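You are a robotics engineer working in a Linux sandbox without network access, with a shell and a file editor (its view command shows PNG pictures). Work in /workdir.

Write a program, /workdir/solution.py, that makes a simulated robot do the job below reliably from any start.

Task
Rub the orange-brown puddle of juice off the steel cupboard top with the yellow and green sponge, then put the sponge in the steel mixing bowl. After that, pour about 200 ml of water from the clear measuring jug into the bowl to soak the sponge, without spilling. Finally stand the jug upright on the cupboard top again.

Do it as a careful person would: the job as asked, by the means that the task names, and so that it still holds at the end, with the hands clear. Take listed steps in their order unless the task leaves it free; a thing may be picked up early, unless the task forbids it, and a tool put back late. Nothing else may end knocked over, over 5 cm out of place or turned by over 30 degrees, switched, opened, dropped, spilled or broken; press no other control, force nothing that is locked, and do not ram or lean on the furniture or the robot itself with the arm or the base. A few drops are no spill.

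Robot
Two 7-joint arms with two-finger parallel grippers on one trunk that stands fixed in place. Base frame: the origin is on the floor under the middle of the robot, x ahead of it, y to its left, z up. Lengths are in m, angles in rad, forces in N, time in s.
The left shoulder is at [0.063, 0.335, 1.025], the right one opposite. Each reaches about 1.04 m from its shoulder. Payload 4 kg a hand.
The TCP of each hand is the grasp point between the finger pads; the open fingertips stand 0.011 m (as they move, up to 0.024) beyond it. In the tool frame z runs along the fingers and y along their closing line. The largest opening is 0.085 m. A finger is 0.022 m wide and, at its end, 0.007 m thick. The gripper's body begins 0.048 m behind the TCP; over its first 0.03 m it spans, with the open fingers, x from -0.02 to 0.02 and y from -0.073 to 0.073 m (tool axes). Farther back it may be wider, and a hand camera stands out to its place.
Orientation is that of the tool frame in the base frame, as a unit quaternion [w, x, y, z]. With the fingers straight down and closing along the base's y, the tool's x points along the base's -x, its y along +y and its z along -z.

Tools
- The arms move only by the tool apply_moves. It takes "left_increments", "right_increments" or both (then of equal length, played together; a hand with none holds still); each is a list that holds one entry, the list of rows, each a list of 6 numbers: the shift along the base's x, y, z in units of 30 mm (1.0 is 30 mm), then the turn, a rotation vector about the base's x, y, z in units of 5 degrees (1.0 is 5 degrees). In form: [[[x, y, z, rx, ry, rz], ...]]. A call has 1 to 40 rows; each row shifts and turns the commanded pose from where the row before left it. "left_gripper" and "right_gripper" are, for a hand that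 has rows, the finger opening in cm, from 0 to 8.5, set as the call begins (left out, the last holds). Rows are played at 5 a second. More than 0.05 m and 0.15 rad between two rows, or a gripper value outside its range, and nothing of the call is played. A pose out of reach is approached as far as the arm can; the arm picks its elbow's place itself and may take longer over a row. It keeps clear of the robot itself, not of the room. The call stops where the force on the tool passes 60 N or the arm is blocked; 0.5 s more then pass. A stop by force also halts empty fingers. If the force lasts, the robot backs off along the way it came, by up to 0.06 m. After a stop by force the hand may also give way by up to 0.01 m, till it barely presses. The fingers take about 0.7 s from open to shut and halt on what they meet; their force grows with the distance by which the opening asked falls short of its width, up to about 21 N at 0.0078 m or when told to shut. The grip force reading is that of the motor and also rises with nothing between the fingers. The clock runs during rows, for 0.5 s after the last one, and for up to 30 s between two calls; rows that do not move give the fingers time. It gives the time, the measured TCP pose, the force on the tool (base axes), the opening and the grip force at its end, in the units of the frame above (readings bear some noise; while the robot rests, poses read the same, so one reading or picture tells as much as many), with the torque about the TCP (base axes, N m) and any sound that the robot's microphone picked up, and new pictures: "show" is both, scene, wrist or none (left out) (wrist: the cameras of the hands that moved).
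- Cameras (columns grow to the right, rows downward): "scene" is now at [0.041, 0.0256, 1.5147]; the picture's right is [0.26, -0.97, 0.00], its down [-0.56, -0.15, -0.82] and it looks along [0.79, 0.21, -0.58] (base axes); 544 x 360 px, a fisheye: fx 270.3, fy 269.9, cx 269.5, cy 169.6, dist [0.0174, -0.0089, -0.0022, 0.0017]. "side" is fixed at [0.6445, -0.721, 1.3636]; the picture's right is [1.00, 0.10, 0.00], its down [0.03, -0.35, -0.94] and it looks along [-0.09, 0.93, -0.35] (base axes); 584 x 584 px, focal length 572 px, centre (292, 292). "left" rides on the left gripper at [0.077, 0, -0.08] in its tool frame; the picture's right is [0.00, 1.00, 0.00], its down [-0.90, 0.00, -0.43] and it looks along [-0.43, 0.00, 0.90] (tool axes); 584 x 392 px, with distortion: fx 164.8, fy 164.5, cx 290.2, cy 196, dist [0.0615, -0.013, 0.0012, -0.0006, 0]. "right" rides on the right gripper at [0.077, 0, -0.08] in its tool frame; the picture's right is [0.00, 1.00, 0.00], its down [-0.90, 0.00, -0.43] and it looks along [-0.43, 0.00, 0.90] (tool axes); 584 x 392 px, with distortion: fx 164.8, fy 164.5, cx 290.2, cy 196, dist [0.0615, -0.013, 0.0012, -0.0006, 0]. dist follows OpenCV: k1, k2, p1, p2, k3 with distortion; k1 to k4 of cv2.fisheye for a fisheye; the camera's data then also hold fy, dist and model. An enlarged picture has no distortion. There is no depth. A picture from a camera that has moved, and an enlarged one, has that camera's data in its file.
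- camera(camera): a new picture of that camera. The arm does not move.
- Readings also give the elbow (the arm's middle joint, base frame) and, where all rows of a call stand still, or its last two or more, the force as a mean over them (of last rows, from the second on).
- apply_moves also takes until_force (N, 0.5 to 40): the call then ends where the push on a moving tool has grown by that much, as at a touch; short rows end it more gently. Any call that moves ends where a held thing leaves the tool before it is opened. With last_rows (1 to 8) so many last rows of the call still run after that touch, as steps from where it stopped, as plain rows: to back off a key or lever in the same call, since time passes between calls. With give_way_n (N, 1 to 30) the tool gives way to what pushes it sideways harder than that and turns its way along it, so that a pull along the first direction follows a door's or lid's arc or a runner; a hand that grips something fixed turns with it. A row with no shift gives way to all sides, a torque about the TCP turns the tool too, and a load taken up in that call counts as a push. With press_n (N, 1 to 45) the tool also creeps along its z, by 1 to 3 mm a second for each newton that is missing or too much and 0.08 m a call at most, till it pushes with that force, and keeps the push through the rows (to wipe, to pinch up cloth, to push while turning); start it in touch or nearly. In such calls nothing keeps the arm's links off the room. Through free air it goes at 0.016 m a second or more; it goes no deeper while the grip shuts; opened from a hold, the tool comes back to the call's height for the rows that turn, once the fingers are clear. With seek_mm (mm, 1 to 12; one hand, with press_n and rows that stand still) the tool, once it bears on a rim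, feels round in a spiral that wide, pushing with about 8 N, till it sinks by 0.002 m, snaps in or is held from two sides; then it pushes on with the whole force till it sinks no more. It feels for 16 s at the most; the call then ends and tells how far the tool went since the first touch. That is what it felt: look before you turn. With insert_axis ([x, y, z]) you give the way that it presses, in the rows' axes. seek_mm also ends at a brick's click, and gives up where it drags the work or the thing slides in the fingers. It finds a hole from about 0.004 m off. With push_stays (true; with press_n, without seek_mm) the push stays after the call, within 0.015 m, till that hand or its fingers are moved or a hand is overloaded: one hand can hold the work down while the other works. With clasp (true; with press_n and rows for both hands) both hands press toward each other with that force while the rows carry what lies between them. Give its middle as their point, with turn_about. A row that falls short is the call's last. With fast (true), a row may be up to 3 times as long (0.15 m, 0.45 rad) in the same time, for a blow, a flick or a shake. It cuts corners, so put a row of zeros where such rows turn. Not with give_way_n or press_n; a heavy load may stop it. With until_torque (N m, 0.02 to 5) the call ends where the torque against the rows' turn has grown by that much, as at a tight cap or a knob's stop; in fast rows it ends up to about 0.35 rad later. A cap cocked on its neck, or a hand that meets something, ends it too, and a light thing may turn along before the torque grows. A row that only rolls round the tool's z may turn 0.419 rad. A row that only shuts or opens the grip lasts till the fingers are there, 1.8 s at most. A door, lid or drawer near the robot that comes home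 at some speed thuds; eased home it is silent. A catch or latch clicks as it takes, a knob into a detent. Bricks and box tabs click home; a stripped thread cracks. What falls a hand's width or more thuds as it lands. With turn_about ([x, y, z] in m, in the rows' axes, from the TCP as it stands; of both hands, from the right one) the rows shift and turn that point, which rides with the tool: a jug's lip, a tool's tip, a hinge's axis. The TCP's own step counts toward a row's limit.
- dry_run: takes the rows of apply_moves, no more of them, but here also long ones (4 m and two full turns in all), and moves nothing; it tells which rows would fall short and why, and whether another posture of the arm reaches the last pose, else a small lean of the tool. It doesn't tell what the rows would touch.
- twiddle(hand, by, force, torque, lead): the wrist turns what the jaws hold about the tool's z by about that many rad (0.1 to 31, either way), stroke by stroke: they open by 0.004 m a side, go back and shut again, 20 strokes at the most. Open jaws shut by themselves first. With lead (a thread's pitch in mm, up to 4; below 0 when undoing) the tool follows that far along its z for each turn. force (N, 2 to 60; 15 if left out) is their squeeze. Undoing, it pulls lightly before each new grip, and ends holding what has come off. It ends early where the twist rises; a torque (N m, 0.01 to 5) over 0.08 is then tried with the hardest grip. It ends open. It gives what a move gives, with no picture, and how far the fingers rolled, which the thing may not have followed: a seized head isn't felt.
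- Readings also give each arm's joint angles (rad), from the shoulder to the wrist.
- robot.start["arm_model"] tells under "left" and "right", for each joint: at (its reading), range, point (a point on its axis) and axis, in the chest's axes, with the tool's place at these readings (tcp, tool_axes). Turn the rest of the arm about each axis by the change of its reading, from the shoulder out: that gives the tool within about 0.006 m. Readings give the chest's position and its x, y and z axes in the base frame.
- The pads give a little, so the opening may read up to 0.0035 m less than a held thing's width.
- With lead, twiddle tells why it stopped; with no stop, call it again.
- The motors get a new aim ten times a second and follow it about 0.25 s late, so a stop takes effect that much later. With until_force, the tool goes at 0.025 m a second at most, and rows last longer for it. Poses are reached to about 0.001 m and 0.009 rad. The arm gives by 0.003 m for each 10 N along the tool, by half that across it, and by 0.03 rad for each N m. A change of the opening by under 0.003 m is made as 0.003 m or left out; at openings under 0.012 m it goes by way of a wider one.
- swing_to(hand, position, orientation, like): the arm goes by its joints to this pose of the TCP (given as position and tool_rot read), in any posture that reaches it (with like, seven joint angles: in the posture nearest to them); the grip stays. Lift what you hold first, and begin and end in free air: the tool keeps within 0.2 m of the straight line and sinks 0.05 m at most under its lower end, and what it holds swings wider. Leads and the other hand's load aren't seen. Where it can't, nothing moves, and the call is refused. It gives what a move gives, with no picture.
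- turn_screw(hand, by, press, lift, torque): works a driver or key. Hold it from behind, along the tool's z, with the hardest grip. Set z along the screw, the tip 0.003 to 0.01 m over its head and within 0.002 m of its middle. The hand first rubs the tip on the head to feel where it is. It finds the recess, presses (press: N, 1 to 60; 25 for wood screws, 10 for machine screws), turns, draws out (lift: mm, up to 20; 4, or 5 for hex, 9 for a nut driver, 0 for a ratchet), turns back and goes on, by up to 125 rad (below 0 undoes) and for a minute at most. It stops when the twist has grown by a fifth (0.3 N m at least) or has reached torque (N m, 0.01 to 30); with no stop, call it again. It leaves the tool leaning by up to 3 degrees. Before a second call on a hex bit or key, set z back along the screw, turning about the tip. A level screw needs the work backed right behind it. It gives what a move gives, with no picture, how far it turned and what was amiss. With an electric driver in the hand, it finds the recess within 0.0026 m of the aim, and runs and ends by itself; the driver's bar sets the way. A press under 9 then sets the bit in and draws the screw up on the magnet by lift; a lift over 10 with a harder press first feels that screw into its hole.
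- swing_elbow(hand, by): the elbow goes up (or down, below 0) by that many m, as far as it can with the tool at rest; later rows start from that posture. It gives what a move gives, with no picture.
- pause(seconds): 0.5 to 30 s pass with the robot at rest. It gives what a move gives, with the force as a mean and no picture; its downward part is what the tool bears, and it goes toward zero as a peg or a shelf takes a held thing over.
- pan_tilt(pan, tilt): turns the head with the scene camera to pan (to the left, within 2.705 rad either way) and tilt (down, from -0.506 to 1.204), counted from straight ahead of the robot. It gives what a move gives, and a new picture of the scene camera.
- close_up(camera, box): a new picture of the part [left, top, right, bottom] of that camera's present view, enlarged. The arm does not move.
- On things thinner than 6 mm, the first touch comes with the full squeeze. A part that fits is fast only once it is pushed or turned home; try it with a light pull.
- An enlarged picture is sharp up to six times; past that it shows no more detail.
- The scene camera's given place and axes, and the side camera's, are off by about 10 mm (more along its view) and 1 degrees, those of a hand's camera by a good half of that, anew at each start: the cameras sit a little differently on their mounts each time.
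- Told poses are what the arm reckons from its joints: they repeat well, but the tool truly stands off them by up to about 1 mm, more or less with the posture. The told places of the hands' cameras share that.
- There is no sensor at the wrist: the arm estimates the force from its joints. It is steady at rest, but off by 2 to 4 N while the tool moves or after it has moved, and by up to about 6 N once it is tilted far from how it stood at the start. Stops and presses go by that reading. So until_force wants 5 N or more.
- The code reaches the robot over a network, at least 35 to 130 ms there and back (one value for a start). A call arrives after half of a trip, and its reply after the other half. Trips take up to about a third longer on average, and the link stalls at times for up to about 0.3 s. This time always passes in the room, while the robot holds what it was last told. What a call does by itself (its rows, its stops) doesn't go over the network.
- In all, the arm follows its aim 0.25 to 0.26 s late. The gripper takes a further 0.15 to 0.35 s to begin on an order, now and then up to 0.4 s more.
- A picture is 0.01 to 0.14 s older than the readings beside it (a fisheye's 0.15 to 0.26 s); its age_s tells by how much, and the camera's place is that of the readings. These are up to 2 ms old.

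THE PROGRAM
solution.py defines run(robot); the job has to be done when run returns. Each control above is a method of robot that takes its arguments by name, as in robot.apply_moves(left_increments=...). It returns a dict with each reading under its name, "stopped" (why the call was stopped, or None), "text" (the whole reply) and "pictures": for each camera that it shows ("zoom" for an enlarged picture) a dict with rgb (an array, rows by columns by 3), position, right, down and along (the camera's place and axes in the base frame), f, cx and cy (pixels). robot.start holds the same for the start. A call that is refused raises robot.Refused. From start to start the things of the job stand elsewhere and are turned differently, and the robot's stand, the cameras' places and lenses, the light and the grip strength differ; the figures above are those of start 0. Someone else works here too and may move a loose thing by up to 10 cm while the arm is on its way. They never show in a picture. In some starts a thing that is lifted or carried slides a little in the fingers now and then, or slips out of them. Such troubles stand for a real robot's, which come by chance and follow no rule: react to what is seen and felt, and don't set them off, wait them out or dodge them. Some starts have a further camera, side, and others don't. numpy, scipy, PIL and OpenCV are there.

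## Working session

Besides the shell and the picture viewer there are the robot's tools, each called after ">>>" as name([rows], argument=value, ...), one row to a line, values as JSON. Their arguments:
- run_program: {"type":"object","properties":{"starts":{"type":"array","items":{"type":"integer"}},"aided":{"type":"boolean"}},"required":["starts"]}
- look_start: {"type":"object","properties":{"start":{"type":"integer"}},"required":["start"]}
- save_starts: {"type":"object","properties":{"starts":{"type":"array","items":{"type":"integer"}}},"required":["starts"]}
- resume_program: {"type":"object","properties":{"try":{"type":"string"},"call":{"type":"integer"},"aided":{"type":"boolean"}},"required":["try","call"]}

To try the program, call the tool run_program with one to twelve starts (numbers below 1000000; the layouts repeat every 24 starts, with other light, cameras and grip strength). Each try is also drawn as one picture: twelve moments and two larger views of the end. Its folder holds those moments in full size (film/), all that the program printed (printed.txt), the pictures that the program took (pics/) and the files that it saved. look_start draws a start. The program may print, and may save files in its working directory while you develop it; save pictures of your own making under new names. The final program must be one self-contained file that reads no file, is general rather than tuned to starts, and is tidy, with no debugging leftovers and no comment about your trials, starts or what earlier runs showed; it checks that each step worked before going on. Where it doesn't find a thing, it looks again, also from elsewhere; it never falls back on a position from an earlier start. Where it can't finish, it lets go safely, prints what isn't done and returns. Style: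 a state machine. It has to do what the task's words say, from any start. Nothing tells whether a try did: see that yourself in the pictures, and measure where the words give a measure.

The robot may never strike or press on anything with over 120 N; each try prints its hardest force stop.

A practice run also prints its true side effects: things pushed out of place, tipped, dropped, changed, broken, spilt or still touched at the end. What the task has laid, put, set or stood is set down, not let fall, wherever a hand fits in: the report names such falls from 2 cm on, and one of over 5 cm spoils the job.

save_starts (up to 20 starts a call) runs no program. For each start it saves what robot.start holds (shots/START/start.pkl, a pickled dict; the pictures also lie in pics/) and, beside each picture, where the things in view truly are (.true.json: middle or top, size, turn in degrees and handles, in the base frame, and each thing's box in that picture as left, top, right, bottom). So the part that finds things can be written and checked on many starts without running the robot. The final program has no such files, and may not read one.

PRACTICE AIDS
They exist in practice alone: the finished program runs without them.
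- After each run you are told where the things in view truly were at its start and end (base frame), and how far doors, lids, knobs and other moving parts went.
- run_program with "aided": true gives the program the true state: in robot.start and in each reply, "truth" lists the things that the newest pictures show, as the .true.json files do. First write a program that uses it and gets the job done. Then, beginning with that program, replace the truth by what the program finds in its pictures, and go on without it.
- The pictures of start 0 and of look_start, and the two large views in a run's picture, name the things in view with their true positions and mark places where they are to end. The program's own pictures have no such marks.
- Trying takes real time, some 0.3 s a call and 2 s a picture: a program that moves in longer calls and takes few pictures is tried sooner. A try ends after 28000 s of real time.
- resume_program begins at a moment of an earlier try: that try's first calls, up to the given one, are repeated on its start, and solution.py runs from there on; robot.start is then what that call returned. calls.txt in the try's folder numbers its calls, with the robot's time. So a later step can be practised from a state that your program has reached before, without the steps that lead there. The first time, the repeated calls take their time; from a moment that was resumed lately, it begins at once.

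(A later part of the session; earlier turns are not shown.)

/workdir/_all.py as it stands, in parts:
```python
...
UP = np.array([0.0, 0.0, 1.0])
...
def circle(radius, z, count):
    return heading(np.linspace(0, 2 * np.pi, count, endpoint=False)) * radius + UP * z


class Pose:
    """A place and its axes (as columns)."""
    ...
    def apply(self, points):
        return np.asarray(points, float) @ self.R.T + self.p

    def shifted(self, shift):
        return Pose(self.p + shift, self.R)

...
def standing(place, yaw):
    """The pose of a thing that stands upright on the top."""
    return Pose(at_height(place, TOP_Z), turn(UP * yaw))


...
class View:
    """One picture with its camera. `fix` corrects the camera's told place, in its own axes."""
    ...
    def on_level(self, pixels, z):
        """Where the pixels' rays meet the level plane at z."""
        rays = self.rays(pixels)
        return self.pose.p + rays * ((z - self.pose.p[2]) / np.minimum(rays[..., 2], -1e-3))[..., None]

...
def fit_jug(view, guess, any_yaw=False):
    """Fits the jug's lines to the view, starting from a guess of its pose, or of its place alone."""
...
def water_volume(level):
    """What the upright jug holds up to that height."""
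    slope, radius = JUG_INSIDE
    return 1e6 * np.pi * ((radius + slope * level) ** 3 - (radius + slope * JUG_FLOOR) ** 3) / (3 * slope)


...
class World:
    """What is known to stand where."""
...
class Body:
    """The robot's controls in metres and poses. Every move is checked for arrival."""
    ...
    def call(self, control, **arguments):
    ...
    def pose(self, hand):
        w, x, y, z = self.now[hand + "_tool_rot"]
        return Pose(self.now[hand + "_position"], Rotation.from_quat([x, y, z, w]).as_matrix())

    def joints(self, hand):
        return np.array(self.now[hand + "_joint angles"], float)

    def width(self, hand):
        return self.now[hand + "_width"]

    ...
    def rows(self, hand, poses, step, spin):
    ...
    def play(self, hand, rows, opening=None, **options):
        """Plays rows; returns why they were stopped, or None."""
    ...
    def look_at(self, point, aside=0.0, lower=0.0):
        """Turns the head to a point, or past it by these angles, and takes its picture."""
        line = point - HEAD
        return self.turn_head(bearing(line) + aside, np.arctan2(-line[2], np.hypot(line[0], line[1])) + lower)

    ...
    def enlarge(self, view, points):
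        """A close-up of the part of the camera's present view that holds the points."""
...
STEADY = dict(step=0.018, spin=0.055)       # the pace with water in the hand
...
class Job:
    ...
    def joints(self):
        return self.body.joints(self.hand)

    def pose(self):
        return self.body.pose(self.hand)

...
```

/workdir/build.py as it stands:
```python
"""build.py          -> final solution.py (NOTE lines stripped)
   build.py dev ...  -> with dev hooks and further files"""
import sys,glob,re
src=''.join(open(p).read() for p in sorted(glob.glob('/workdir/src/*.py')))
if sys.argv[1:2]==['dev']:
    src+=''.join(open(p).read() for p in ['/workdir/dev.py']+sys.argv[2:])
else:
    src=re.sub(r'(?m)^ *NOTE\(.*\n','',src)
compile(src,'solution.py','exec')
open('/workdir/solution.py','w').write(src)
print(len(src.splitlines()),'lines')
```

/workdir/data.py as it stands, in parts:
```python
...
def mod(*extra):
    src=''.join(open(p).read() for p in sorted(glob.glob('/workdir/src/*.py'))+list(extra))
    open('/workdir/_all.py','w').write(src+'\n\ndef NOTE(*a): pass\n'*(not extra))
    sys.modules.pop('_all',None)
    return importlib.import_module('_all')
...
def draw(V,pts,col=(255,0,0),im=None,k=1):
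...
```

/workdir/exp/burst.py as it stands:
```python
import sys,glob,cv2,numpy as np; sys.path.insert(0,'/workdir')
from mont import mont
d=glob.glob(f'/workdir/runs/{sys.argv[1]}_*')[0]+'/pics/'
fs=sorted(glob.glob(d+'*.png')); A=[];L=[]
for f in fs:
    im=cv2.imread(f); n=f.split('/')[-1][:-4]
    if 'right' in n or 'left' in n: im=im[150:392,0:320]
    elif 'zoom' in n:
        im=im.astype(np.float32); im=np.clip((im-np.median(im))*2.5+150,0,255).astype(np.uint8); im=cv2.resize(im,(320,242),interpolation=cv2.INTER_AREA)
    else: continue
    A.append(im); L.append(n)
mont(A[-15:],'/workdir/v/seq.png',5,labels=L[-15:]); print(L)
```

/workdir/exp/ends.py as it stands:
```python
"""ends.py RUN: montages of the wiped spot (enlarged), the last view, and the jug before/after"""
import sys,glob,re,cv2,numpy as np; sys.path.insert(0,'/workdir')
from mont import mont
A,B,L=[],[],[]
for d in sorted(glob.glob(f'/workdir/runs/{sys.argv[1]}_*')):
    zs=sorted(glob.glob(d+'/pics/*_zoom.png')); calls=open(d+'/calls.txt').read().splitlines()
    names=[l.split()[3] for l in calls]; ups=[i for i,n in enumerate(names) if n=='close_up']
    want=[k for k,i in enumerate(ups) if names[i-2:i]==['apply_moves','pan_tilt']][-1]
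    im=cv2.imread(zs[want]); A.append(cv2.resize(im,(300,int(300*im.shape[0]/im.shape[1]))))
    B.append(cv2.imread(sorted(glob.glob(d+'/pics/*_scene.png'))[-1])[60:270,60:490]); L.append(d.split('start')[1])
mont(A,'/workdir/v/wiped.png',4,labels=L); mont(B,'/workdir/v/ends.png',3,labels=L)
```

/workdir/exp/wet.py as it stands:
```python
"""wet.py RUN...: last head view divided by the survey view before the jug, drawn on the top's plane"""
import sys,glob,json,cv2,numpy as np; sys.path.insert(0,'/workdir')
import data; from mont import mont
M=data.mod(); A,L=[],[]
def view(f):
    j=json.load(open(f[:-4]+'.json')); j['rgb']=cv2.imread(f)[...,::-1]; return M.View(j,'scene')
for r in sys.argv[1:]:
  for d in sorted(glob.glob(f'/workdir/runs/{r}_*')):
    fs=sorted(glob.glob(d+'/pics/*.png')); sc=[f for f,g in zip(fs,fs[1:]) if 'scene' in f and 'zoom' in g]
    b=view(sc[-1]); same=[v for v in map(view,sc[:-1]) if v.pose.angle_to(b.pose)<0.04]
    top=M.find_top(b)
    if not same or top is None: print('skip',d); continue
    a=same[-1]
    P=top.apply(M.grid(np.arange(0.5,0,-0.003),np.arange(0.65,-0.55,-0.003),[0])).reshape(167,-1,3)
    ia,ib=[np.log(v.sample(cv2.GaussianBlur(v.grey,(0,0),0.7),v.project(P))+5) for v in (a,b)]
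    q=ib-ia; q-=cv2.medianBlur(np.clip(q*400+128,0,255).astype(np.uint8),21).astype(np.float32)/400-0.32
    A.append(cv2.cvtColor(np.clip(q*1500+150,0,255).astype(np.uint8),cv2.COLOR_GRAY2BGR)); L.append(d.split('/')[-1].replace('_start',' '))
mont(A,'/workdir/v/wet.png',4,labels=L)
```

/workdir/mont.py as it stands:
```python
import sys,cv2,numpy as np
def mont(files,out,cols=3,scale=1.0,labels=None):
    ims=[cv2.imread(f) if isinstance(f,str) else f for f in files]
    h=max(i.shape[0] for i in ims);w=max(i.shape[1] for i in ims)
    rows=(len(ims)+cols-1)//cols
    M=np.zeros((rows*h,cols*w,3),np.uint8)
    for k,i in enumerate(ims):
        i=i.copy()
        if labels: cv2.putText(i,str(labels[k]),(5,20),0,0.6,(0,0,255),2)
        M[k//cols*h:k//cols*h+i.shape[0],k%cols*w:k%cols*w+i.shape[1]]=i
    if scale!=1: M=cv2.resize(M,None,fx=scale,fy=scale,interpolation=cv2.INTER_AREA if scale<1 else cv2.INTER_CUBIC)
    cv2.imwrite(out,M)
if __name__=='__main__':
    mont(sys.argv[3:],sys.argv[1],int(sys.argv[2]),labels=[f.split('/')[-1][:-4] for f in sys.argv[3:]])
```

View /workdir/v/wet.png

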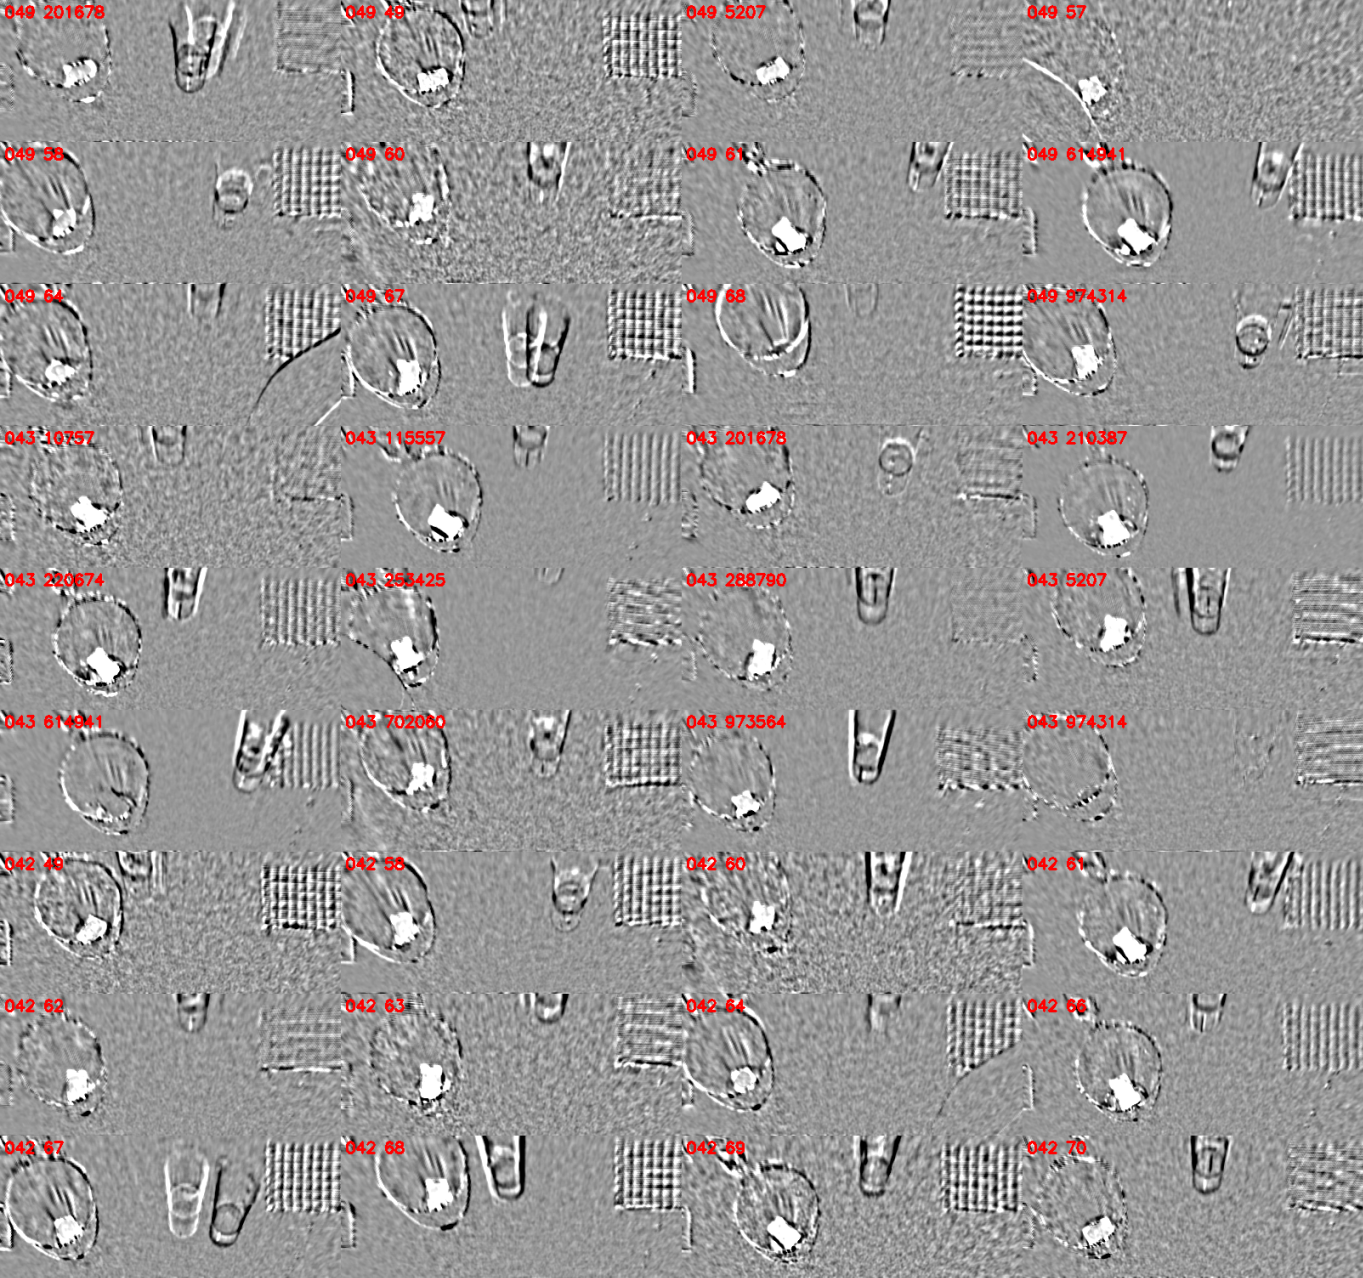

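```bash
cd /workdir; python - <<'E'
import cv2,glob,numpy as np
a=cv2.imread('runs/051_start263273/pics/141_right.png'); b=cv2.imread(sorted(glob.glob('runs/057*/pics/*_right.png'))[-1]); c=cv2.imread('runs/051_start263273/pics/166_right.png')
def prep(x):
    x=x[170:370,20:320].astype(np.float32); g=x.mean(2); h=g-cv2.GaussianBlur(g,(0,0),4)
    return cv2.resize(np.clip(x+3*h[...,None],0,255).astype(np.uint8),None,fx=2.6,fy=2.6,interpolation=cv2.INTER_CUBIC)
cv2.imwrite('v/seq.png',np.hstack([prep(a),prep(b)]))
E
grep -c . runs/057*/calls.txt; sed -n 112,117p runs/057*/calls.txt | tr '\n' ';'; diff <(head -115 runs/057*/calls.txt) <(head -115 runs/051_start263273/calls.txt) | head -8
```

```text
125
112 279.5 s apply_moves;113 282.1 s apply_moves;114 287.8 s apply_moves;115 292.6 s apply_moves;116 292.7 s camera;117 292.9 s camera;115c115
< 115 292.6 s apply_moves
---
> 115 293.2 s apply_moves
```

View /workdir/v/seq.png

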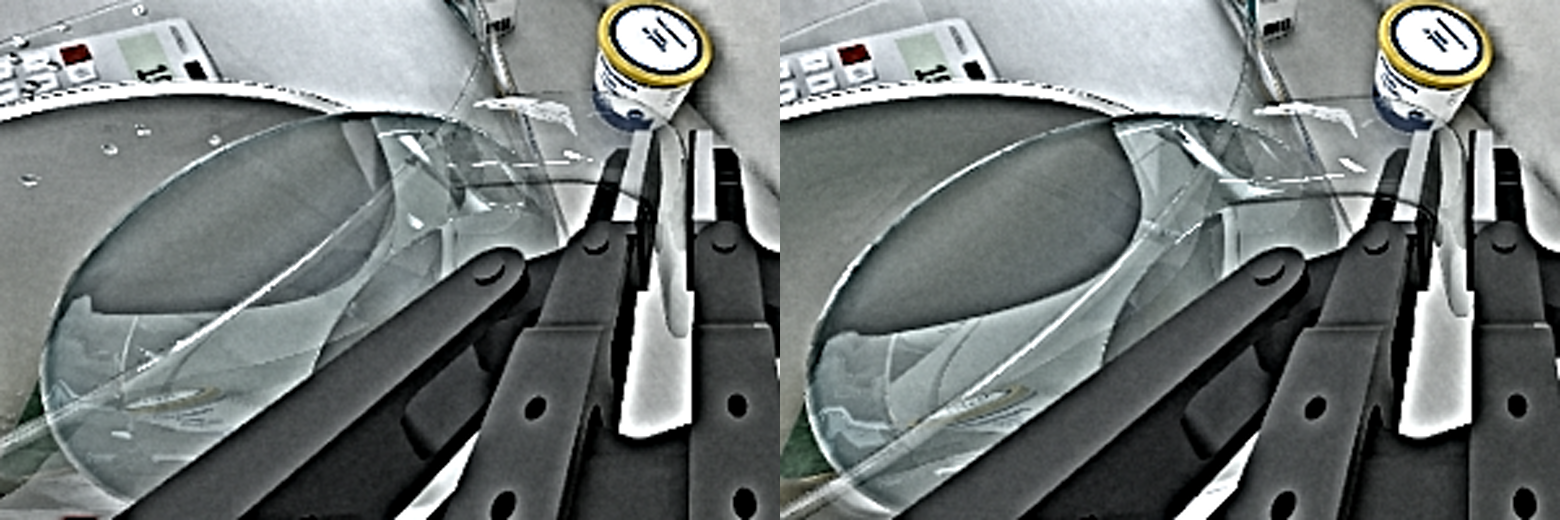

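```bash
cd /workdir; ls runs/054*/film runs/054*/pics; tail -3 runs/054*/calls.txt; python - <<'E'
import cv2,glob,numpy as np
im=cv2.imread(glob.glob('runs/054*/film.png')[0]); print(im.shape); cv2.imwrite('v/seq.png',im[-400:])
E
```

```text
runs/054_start263273/film:
00_279s.png
01_279s.png
02_279s.png
03_279s.png
04_279s.png
05_279s.png
06_293s.png
07_293s.png
08_293s.png
09_293s.png
10_293s.png
11_293s.png
113 282.1 s apply_moves
114 287.8 s apply_moves
115 293.2 s apply_moves
(1000, 1280, 3)ls: cannot access 'runs/054*/pics': No such file or directory
```

View /workdir/v/seq.png

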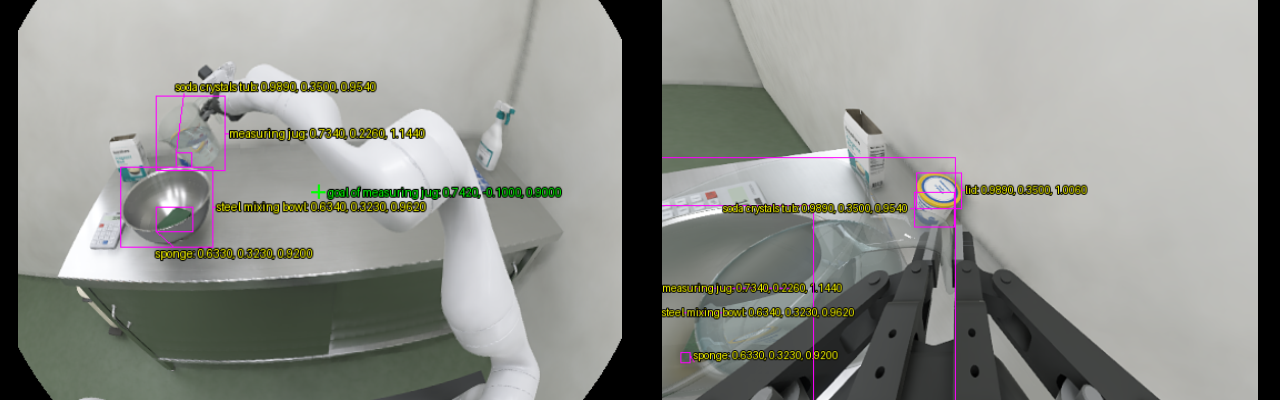

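```bash
cd /workdir; cat > exp/c1.py <<'E'

def run(robot):
    b = Body(robot, World()); h = 'right'; home = b.pose(h); rng = np.random.default_rng(1); out = []
    goal = Pose([0.7773, 0.1804, 1.2065], Rotation.from_quat([0.717, 0.4, 0.565, -0.078]).as_matrix())
    for i in range(40):
        _time.sleep(rng.uniform(0, 0.8)); t0 = b.now['time_s']
        b.play(h, b.rows(h, [b.pose(h).shifted(UP * 0.001), (goal, home)[i % 2]], **STEADY))
        s = ''
        if i % 2 == 0:
            r = b.call('camera', camera=h); s = [(t['yaw'], t['tilt']) for t in r['truth'] if 'jug' in t['name']]
            out.append('%s w%.1f q3 %.2f' % (s, b.width(h) * 1000, b.joints(h)[2]))
    print(' | '.join(out))
    p = np.array([0.66, 0.1, 0.9]); b.enlarge(b.look_at(p), p + circle(0.16, 0, 12))
E
python build.py dev exp/c1.py
```

```text
1971 lines
```

>>> resume_program(try="051_start263273", call=114, aided=true)

```text
start 263273: the program ran to its end; ended at 503 s after 62 calls; force stops 0; side effects: jug is still touched; picture: runs/059_start263273/film.png
truly, at the start (base frame, m): sponge middle [0.781, -0.314, 0.916]; bowl top [0.634, 0.323, 0.904], turned -151.0 degrees; measuring jug middle [0.718, -0.129, 0.972], turned -48.0 degrees; steel mixing bowl middle [0.634, 0.323, 0.962], turned -151.0 degrees
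truly, at the end (base frame, m): sponge middle [0.633, 0.323, 0.92]; measuring jug middle [0.714, -0.097, 1.149], turned -55.0 degrees; steel mixing bowl middle [0.634, 0.323, 0.962], turned -151.0 degrees; steel cupboard top top [0.742, -0.1, 0.9], turned -90.0 degrees
[(-44.0, 22)] w9.5 q3 0.50 | [(-43.0, 22)] w9.5 q3 0.49 | [(-42.0, 22)] w10.1 q3 0.49 | [(-42.0, 22)] w10.1 q3 0.47 | [(-43.0, 22)] w10.1 q3 0.47 | [(-43.0, 22)] w10.1 q3 0.45 | [(-43.0, 23)] w10.1 q3 0.44 | [(-43.0, 22)] w10.1 q3 0.44 | [(-43.0, 22)] w10.1 q3 0.45 | [(-43.0, 22)] w10.1 q3 0.45 | [(-45.0, 23)] w10.1 q3 0.43 | [(-45.0, 23)] w10.1 q3 0.46 | [(-45.0, 23)] w10.4 q3 0.44 | [(-46.0, 23)] w10.1 q3 0.46 | [(-49.0, 26)] w10.1 q3 0.41 | [(-50.0, 26)] w10.1 q3 0.43 | [(-51.0, 28)] w10.1 q3 0.44 | [(-51.0, 28)] w10.1 q3 0.41 | [(-51.0, 28)] w10.1 q3 0.43 | [(-51.0, 28)] w10.1 q3 0.41
```

```bash
cd /workdir; python exp/burst.py 059 >/dev/null
```

```text
(no output)
```

View /workdir/v/seq.png

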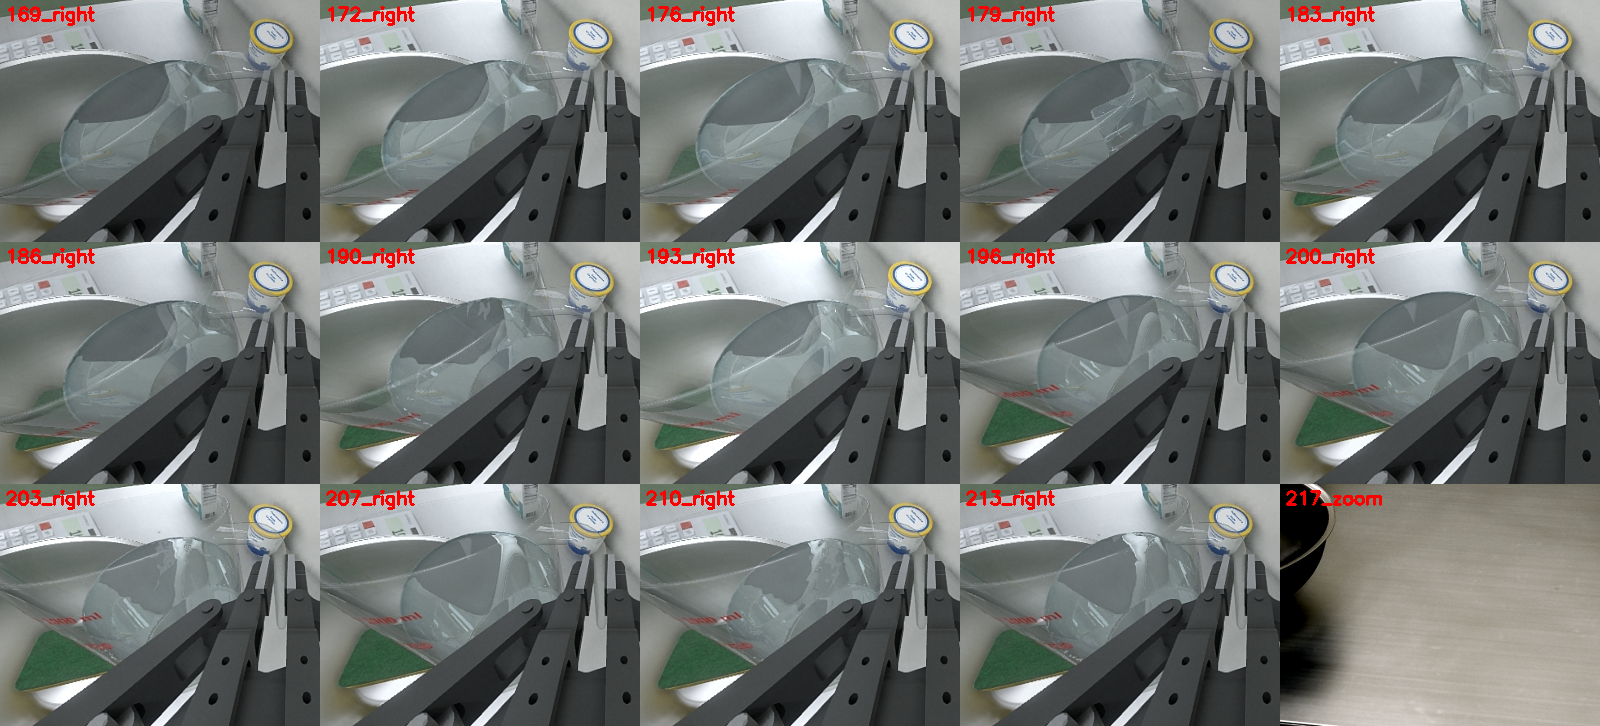

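```bash
cd /workdir; python build.py; cmp solution.py final_051.py && echo same; python - <<'E'
import numpy as np,glob
used={int(p.split('start')[1]) for p in glob.glob('/workdir/runs/*_start*')}
r=np.random.default_rng(77)
def pick(ls): return [int(24*r.integers(1000,41000)+l) for l in ls]
rest=[l for l in range(24) if l not in (15,2,17,1,7,14,0,16,20,11,8,19)]
for ls in (rest,list(range(0,24,2)),list(range(1,24,2))):
    s=pick(ls); assert not used&set(s); print(s)
E
```

```text
1865 lines
same
[81387, 778492, 633317, 553110, 787593, 258130, 854436, 345085, 953658, 329949, 367294, 398567]
[337440, 793250, 203932, 111174, 898784, 382666, 226044, 783662, 724360, 752322, 733052, 603838]
[956209, 149499, 765101, 369439, 671553, 859979, 458053, 963015, 220361, 702907, 160605, 178439]
```

>>> run_program(starts=[81387,778492,633317,553110,787593,258130,854436,345085,953658,329949,367294,398567])

```text
start 81387: the program ran to its end; ended at 352 s after 137 calls; force stops 0; side effects: none; picture: runs/060_start81387/film.png
truly, at the start (base frame, m): sponge middle [0.554, -0.475, 0.916]; bowl top [0.559, 0.208, 0.904], turned -11.0 degrees; measuring jug middle [0.964, -0.159, 0.972], turned 27.0 degrees; steel mixing bowl middle [0.559, 0.208, 0.962], turned -11.0 degrees; steel cupboard top top [0.742, -0.1, 0.9], turned -90.0 degrees
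truly, at the end (base frame, m): sponge middle [0.565, 0.216, 0.921]; bowl top [0.559, 0.208, 0.904], turned -11.0 degrees; measuring jug middle [0.842, -0.177, 0.972], turned -56.0 degrees; steel mixing bowl middle [0.559, 0.208, 0.962], turned -11.0 degrees; steel cupboard top top [0.742, -0.1, 0.9], turned -90.0 degrees
truly, parts that move: spray bottle trigger turns from 0 (shut) to 20 (open) degrees: -0 at the start, -0 to -0 on the way, -0 at the end; right steel cupboard sliding door slides from 0 (shut) to 640 (open) mm: 0 at the start, 0 to 0 on the way, 0 at the end; left steel cupboard sliding door slides from 0 (shut) to 640 (open) mm: 0 at the start, 0 to 0 on the way, 0 at the end
Poured about 192 ml.

start 778492: the program ran to its end; ended at 345 s after 136 calls; force stops 0; side effects: none; picture: runs/060_start778492/film.png
truly, at the start (base frame, m): sponge middle [0.696, -0.339, 0.916]; bowl top [0.645, 0.295, 0.904], turned 17.0 degrees; measuring jug middle [0.794, -0.111, 0.972], turned 156.0 degrees; steel mixing bowl middle [0.645, 0.295, 0.962], turned 17.0 degrees; steel cupboard top top [0.792, -0.1, 0.9], turned -90.0 degrees
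truly, at the end (base frame, m): sponge middle [0.645, 0.299, 0.92]; bowl top [0.645, 0.295, 0.904], turned 17.0 degrees; measuring jug middle [0.796, -0.118, 0.972], turned 153.0 degrees; steel mixing bowl middle [0.645, 0.295, 0.962], turned 17.0 degrees; steel cupboard top top [0.792, -0.1, 0.9], turned -90.0 degrees
truly, parts that move: right steel cupboard sliding door slides from 0 (shut) to 640 (open) mm: 0 at the start, 0 to 0 on the way, 0 at the end; left steel cupboard sliding door slides from 0 (shut) to 640 (open) mm: 0 at the start, 0 to 0 on the way, 0 at the end
Poured about 205 ml.

start 633317: the program ran to its end; ended at 354 s after 140 calls; force stops 0; side effects: none; picture: runs/060_start633317/film.png
truly, at the start (base frame, m): sponge middle [0.785, -0.239, 0.916]; bowl top [0.601, 0.27, 0.904], turned -7.0 degrees; measuring jug middle [0.85, 0.031, 0.972], turned 112.0 degrees; steel mixing bowl middle [0.601, 0.27, 0.962], turned -7.0 degrees; steel cupboard top top [0.742, -0.05, 0.9], turned -90.0 degrees
truly, at the end (base frame, m): sponge middle [0.611, 0.282, 0.924]; bowl top [0.601, 0.27, 0.904], turned -7.0 degrees; measuring jug middle [0.843, 0.027, 0.972], turned 109.0 degrees; steel mixing bowl middle [0.601, 0.27, 0.962], turned -7.0 degrees; steel cupboard top top [0.742, -0.05, 0.9], turned -90.0 degrees
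truly, parts that move: left steel cupboard sliding door slides from 0 (shut) to 640 (open) mm: 0 at the start, 0 to 0 on the way, 0 at the end
Poured about 204 ml.

start 553110: the program ran to its end; ended at 307 s after 123 calls; force stops 0; side effects: none; picture: runs/060_start553110/film.png
truly, at the start (base frame, m): sponge middle [0.486, -0.219, 0.916]; bowl top [0.649, 0.309, 0.904], turned 18.0 degrees; measuring jug middle [0.769, -0.154, 0.972], turned -98.0 degrees; steel mixing bowl middle [0.649, 0.309, 0.962], turned 18.0 degrees; steel cupboard top top [0.742, -0.05, 0.9], turned -90.0 degrees
truly, at the end (base frame, m): sponge middle [0.662, 0.309, 0.923]; measuring jug middle [0.718, -0.084, 0.972], turned -98.0 degrees; steel mixing bowl middle [0.649, 0.309, 0.962], turned 18.0 degrees; steel cupboard top top [0.742, -0.05, 0.9], turned -90.0 degrees
truly, parts that move: right steel cupboard sliding door slides from 0 (shut) to 640 (open) mm: 0 at the start, 0 to 0 on the way, 0 at the end; left steel cupboard sliding door slides from 0 (shut) to 640 (open) mm: 0 at the start, 0 to 0 on the way, 0 at the end
Poured about 193 ml.

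start 787593: the program ran to its end; ended at 308 s after 120 calls; force stops 0; side effects: none; picture: runs/060_start787593/film.png
truly, at the start (base frame, m): sponge middle [0.823, 0.358, 0.916]; bowl top [0.243, 0.677, 0.904], turned 30.0 degrees; measuring jug middle [0.829, 0.598, 0.972], turned 99.0 degrees; steel mixing bowl middle [0.243, 0.677, 0.962], turned 30.0 degrees; steel cupboard top top [0.631, 0.489, 0.9], turned -45.0 degrees
truly, at the end (base frame, m): sponge middle [0.248, 0.691, 0.922]; measuring jug middle [0.83, 0.59, 0.972], turned 96.0 degrees; steel mixing bowl middle [0.243, 0.677, 0.962], turned 30.0 degrees; steel cupboard top top [0.631, 0.489, 0.9], turned -45.0 degrees
truly, parts that move: left steel cupboard sliding door slides from 0 (shut) to 640 (open) mm: 0 at the start, 0 to 0 on the way, 0 at the end
Poured about 209 ml.

start 258130: the program ran to its end; ended at 368 s after 140 calls; force stops 0; side effects: none; picture: runs/060_start258130/film.png
truly, at the start (base frame, m): sponge middle [0.547, -0.25, 0.916]; bowl top [0.619, 0.409, 0.904], turned 98.0 degrees; measuring jug middle [0.719, -0.135, 0.972], turned -62.0 degrees; steel mixing bowl middle [0.619, 0.409, 0.962], turned 98.0 degrees; steel cupboard top top [0.742, 0.0, 0.9], turned -90.0 degrees
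truly, at the end (base frame, m): sponge middle [0.632, 0.409, 0.923]; measuring jug middle [0.687, -0.132, 0.972], turned -85.0 degrees; steel mixing bowl middle [0.619, 0.409, 0.962], turned 98.0 degrees; steel cupboard top top [0.742, 0.0, 0.9], turned -90.0 degrees
truly, parts that move: right steel cupboard sliding door slides from 0 (shut) to 640 (open) mm: 0 at the start, 0 to 0 on the way, 0 at the end; left steel cupboard sliding door slides from 0 (shut) to 640 (open) mm: 0 at the start, 0 to 0 on the way, 0 at the end
Poured about 203 ml.

start 854436: the program ran to its end; ended at 470 s after 177 calls; force stops 0; side effects: none; picture: runs/060_start854436/film.png
truly, at the start (base frame, m): sponge middle [0.56, -0.3, 0.916]; bowl top [0.705, 0.345, 0.904], turned -178.0 degrees; measuring jug middle [0.941, -0.079, 0.972], turned -50.0 degrees; steel mixing bowl middle [0.705, 0.345, 0.962], turned -178.0 degrees; steel cupboard top top [0.792, 0.0, 0.9], turned -90.0 degrees
truly, at the end (base frame, m): sponge middle [0.72, 0.348, 0.924]; bowl top [0.705, 0.345, 0.904], turned -178.0 degrees; measuring jug middle [0.746, -0.088, 0.972], turned -113.0 degrees; steel mixing bowl middle [0.705, 0.345, 0.962], turned -178.0 degrees; steel cupboard top top [0.792, 0.0, 0.9], turned -90.0 degrees
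truly, parts that move: right steel cupboard sliding door slides from 0 (shut) to 640 (open) mm: 0 at the start, 0 to 0 on the way, 0 at the end; left steel cupboard sliding door slides from 0 (shut) to 640 (open) mm: 0 at the start, 0 to 0 on the way, 0 at the end
grip_jug: no way to take the jug's handle
Poured about 195 ml.

start 345085: the program ran to its end; ended at 345 s after 137 calls; force stops 0; side effects: none; picture: runs/060_start345085/film.png
truly, at the start (base frame, m): sponge middle [0.664, -0.197, 0.916]; bowl top [0.628, 0.191, 0.904], turned 34.0 degrees; measuring jug middle [0.928, -0.262, 0.972], turned -166.0 degrees; steel mixing bowl middle [0.628, 0.191, 0.962], turned 34.0 degrees; steel cupboard top top [0.792, -0.05, 0.9], turned -90.0 degrees
truly, at the end (base frame, m): sponge middle [0.638, 0.199, 0.923]; bowl top [0.628, 0.191, 0.904], turned 34.0 degrees; measuring jug middle [0.816, -0.267, 0.972], turned -134.0 degrees; steel mixing bowl middle [0.628, 0.191, 0.962], turned 34.0 degrees; steel cupboard top top [0.792, -0.05, 0.9], turned -90.0 degrees
truly, parts that move: left steel cupboard sliding door slides from 0 (shut) to 640 (open) mm: 0 at the start, 0 to 0 on the way, 0 at the end; spray bottle trigger turns from 0 (shut) to 20 (open) degrees: -0 at the start, -0 to -0 on the way, -0 at the end
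Poured about 220 ml.

start 953658: the program ran to its end; ended at 362 s after 138 calls; force stops 0; side effects: none; picture: runs/060_start953658/film.png
truly, at the start (base frame, m): sponge middle [0.713, -0.111, 0.916]; bowl top [0.574, 0.16, 0.904], turned 147.0 degrees; measuring jug middle [0.923, -0.102, 0.972], turned -180.0 degrees; steel mixing bowl middle [0.574, 0.16, 0.962], turned 147.0 degrees; steel cupboard top top [0.742, -0.1, 0.9], turned -90.0 degrees
truly, at the end (base frame, m): sponge middle [0.584, 0.171, 0.924]; bowl top [0.574, 0.16, 0.904], turned 147.0 degrees; measuring jug middle [0.803, -0.102, 0.972], turned 147.0 degrees; steel mixing bowl middle [0.574, 0.16, 0.962], turned 147.0 degrees; steel cupboard top top [0.742, -0.1, 0.9], turned -90.0 degrees
truly, parts that move: left steel cupboard sliding door slides from 0 (shut) to 640 (open) mm: 0 at the start, 0 to 0 on the way, 0 at the end; spray bottle trigger turns from 0 (shut) to 20 (open) degrees: -0 at the start, -0 to -0 on the way, -0 at the end
Poured about 202 ml.

start 329949: the program ran to its end; ended at 350 s after 138 calls; force stops 0; side effects: none; picture: runs/060_start329949/film.png
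truly, at the start (base frame, m): sponge middle [0.745, -0.241, 0.916]; bowl top [0.576, 0.202, 0.904], turned -122.0 degrees; measuring jug middle [0.93, -0.078, 0.972], turned -44.0 degrees; steel mixing bowl middle [0.576, 0.202, 0.962], turned -122.0 degrees; steel cupboard top top [0.742, -0.05, 0.9], turned -90.0 degrees
truly, at the end (base frame, m): sponge middle [0.583, 0.212, 0.922]; bowl top [0.576, 0.202, 0.904], turned -122.0 degrees; measuring jug middle [0.856, -0.086, 0.972], turned -52.0 degrees; steel mixing bowl middle [0.576, 0.202, 0.962], turned -122.0 degrees; steel cupboard top top [0.742, -0.05, 0.9], turned -90.0 degrees
truly, parts that move: left steel cupboard sliding door slides from 0 (shut) to 640 (open) mm: 0 at the start, 0 to 0 on the way, 0 at the end; spray bottle trigger turns from 0 (shut) to 20 (open) degrees: -0 at the start, -0 to -0 on the way, -0 at the end
Poured about 210 ml.

start 367294: the program ran to its end; ended at 295 s after 120 calls; force stops 0; side effects: none; picture: runs/060_start367294/film.png
truly, at the start (base frame, m): sponge middle [0.698, 0.014, 0.916]; bowl top [0.586, 0.311, 0.904], turned 18.0 degrees; measuring jug middle [0.872, -0.065, 0.972], turned 57.0 degrees; steel mixing bowl middle [0.586, 0.311, 0.962], turned 18.0 degrees; steel cupboard top top [0.742, -0.05, 0.9], turned -90.0 degrees
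truly, at the end (base frame, m): sponge middle [0.598, 0.311, 0.922]; measuring jug middle [0.805, -0.049, 0.972], turned 48.0 degrees; steel mixing bowl middle [0.586, 0.311, 0.962], turned 18.0 degrees; steel cupboard top top [0.742, -0.05, 0.9], turned -90.0 degrees
truly, parts that move: left steel cupboard sliding door slides from 0 (shut) to 640 (open) mm: 0 at the start, 0 to 0 on the way, 0 at the end
Poured about 192 ml.

start 398567: the program ran to its end; ended at 310 s after 123 calls; force stops 0; side effects: none; picture: runs/060_start398567/film.png
truly, at the start (base frame, m): sponge middle [0.574, -0.243, 0.916]; bowl top [0.665, 0.27, 0.904], turned -25.0 degrees; measuring jug middle [0.829, -0.035, 0.972], turned 86.0 degrees; steel mixing bowl middle [0.665, 0.27, 0.962], turned -25.0 degrees; steel cupboard top top [0.742, -0.05, 0.9], turned -90.0 degrees
truly, at the end (base frame, m): sponge middle [0.68, 0.271, 0.924]; bowl top [0.665, 0.27, 0.904], turned -25.0 degrees; measuring jug middle [0.793, -0.026, 0.972], turned 87.0 degrees; steel mixing bowl middle [0.665, 0.27, 0.962], turned -25.0 degrees; steel cupboard top top [0.742, -0.05, 0.9], turned -90.0 degrees
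truly, parts that move: right steel cupboard sliding door slides from 0 (shut) to 640 (open) mm: 0 at the start, 0 to 0 on the way, 0 at the end
Poured about 196 ml.
```

```bash
cd /workdir; cat > exp/vol.py <<'E'
"""vol.py RUN...: water in every enlarged picture of the jug, by camera"""
import sys,glob,json,cv2,numpy as np; sys.path.insert(0,'/workdir')
import data; from multiprocessing import Pool
M=data.mod()
def view(f,c):
    j=json.load(open(f[:-4]+'.json')); j['rgb']=cv2.imread(f)[...,::-1]; return M.View(j,c)
def one(d):
    fs=sorted(glob.glob(d+'/pics/*.png')); head=[]
    for f,g in zip(fs,fs[1:]):
        if 'scene' in f and 'zoom' in g:
            V=view(g,'scene'); mid=np.array([V.width/2,V.height/2]); p=V.on_level(mid,0.9+0.07)
            js=[M.fit_jug(V,M.standing(p+[dx,dy,0],0),any_yaw=True) for dx,dy in ((0,0),)]
            j=max(js,key=lambda j:j.fit)
            if j.fit>0.45 and j.water_fit>0.45: head.append(M.water_volume(j.level))
    said=open(d+'/printed.txt').read().split('about ')[-1].split()[0]
    before=[v for v in head[:-1] if v>max(head)-40]
    return d.split('/')[-1],said,np.round(head).astype(int).tolist(),np.median(before)-head[-1]
ds=[d for r in sys.argv[1:] for d in sorted(glob.glob(f'/workdir/runs/{r}_*'))]
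with Pool(2) as P: R=P.map(one,ds)
for r in R: print('%-18s said %s head %s -> %.0f'%r)
x=np.array([[float(r[1]),r[3]] for r in R]); print(x.mean(0),x.std(0),np.corrcoef(x.T)[0,1])
E
time python exp/vol.py 051 060; python exp/ends.py 060; python exp/wet.py 060; python - <<'E'
import cv2,numpy as np
a=cv2.imread('/workdir/v/wiped.png'); b=cv2.imread('/workdir/v/wet.png')
a=cv2.resize(a,(800,600),interpolation=cv2.INTER_AREA); e=cv2.resize(cv2.imread('/workdir/v/ends.png'),(804,600),interpolation=cv2.INTER_AREA)
cv2.imwrite('/workdir/v/seq.png',np.vstack([np.hstack([a,e]),b]))
E
```

```text
051_start263273    said 198 head [587, 587, 588, 588, 589, 587, 394] -> 194
051_start264241    said 201 head [584, 600, 601, 583, 583, 579, 581, 389] -> 194
051_start288131    said 213 head [486, 488, 487, 487, 274] -> 213
051_start312056    said 202 head [543, 542, 542, 541, 336] -> 206
051_start315216    said 205 head [602, 605, 605, 402] -> 202
051_start324500    said 200 head [460, 461, 267] -> 193
051_start331839    said 192 head [437, 437, 436, 255] -> 182
051_start341306    said 209 head [488, 486, 487, 277] -> 209
051_start457423    said 205 head [617, 616, 617, 414] -> 203
051_start495734    said 208 head [575, 575, 572, 574, 349] -> 225
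051_start605155    said 191 head [608, 607, 608, 608, 585, 412] -> 196
051_start850528    said 204 head [608, 607, 605, 408] -> 199
060_start258130    said 203 head [587, 587, 587, 586, 387] -> 200
060_start329949    said 210 head [608, 607, 608, 606, 404] -> 204
060_start345085    said 220 head [551, 544, 551, 338] -> 213
060_start367294    said 192 head [566, 565, 370] -> 196
060_start398567    said 196 head [473, 472, 297] -> 175
060_start553110    said 193 head [526, 526, 347] -> 179
060_start633317    said 204 head [477, 476, 477, 476, 277] -> 200
060_start778492    said 205 head [531, 534, 532, 532, 342] -> 190
060_start787593    said 209 head [462, 462, 220] -> 242
060_start81387     said 192 head [575, 577, 579, 574, 552, 362] -> 213
060_start854436    said 195 head [561, 560, 560, 565, 566, 430, 369] -> 192
060_start953658    said 202 head [455, 455, 455, 454, 256] -> 199
[202.04166667 200.72303031] [ 7.32279072 14.1057074 ] 0.5916201342842071
real	0m44.522s
user	1m19.787s
sys	0m0.921s
```

View /workdir/v/seq.png

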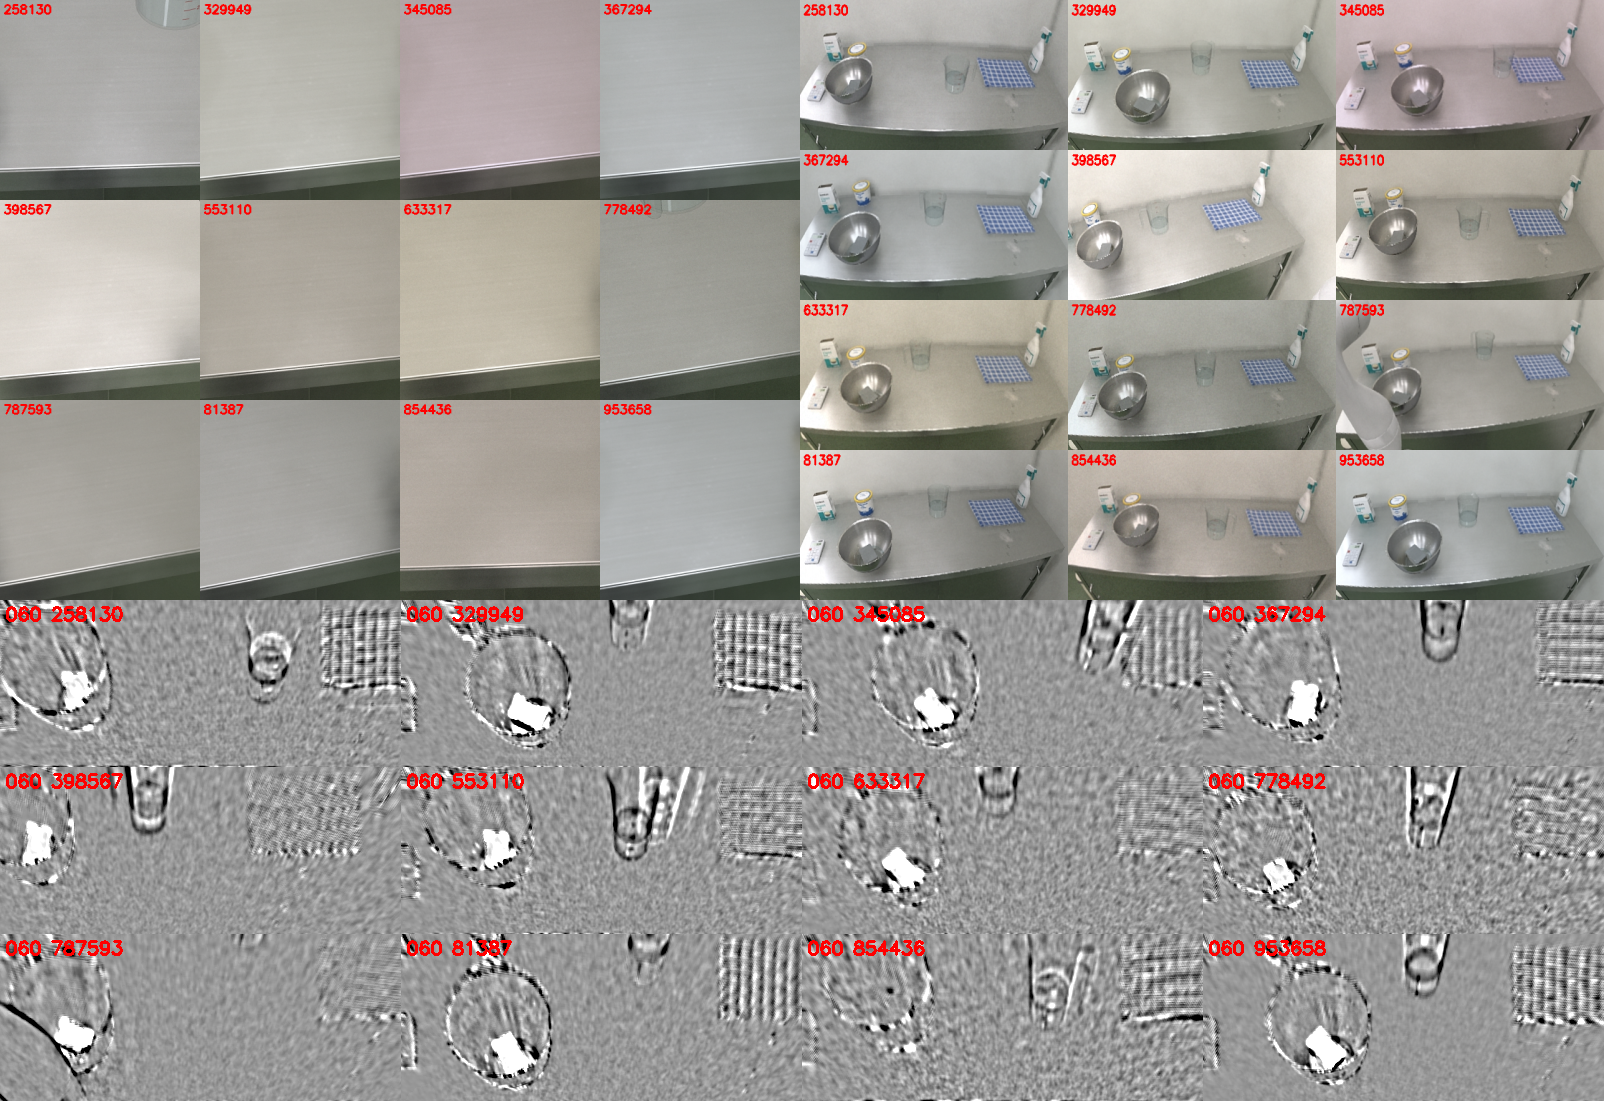

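```bash
cd /workdir; cat > exp/vol2.py <<'E'
import sys,glob,json,cv2,numpy as np; sys.path.insert(0,'/workdir')
import data; from mont import mont
M=data.mod()
def view(f,c):
    j=json.load(open(f[:-4]+'.json')); j['rgb']=cv2.imread(f)[...,::-1]; return M.View(j,c)
d='/workdir/runs/'+sys.argv[1]; fs=sorted(glob.glob(d+'/pics/*.png'))
hz=[g for f,g in zip(fs,fs[1:]) if 'scene' in f and 'zoom' in g]; wz=[g for f,g in zip(fs,fs[1:]) if ('left' in f or 'right' in f) and 'zoom' in g]
A=[];L=[]
for g in (hz[0],hz[-1]):
    V=view(g,'scene'); p=V.on_level(np.array([V.width/2,V.height/2]),0.97); j=M.fit_jug(V,M.standing(p,0),any_yaw=True)
    print(g[-12:],j.pose.p,j.pose.tilt/M.DEG,j.fit,j.level,M.water_volume(j.level),j.water_fit)
    x=V.rgb.astype(np.float32); x=np.clip((x-x.mean())*3+140,0,255).astype(np.uint8)
    im=data.draw(V,j.pose.apply(M.UP*j.level)+M.circle(np.polyval(M.JUG_INSIDE,j.level),0,24),im=x.copy())
    im=data.draw(V,j.pose.apply(np.vstack([M.circle(0.0513,0,24),M.circle(0.06,M.JUG_H,24)])),(0,0,255),im=im)
    h,w=im.shape[:2]; im=im[h//8:-h//8,w//5:-w//5]; A.append(cv2.resize(im[...,::-1],None,fx=600/im.shape[0],fy=600/im.shape[0])); L.append(g[-12:])
for g in (wz[-3],wz[-1]):
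    x=cv2.imread(g).astype(np.float32); x=np.clip((x-np.median(x))*2.5+140,0,255).astype(np.uint8); A.append(cv2.resize(x,None,fx=780/x.shape[1],fy=780/x.shape[1])); L.append(g[-12:])
mont(A,'/workdir/v/seq.png',2,labels=L)
E
python exp/vol2.py 060_start787593
```

```text
019_zoom.png [0.85065114 0.59185946 0.9049    ] 0.4566398117390959 0.6125362817673365 0.06167872899151718 462.3251979920176 0.7191252403466915
144_zoom.png [0.85984678 0.59120482 0.90291872] 1.3028571694720004 0.6230098691369952 0.032676612038919944 220.16869501582897 0.6964477959281923
```

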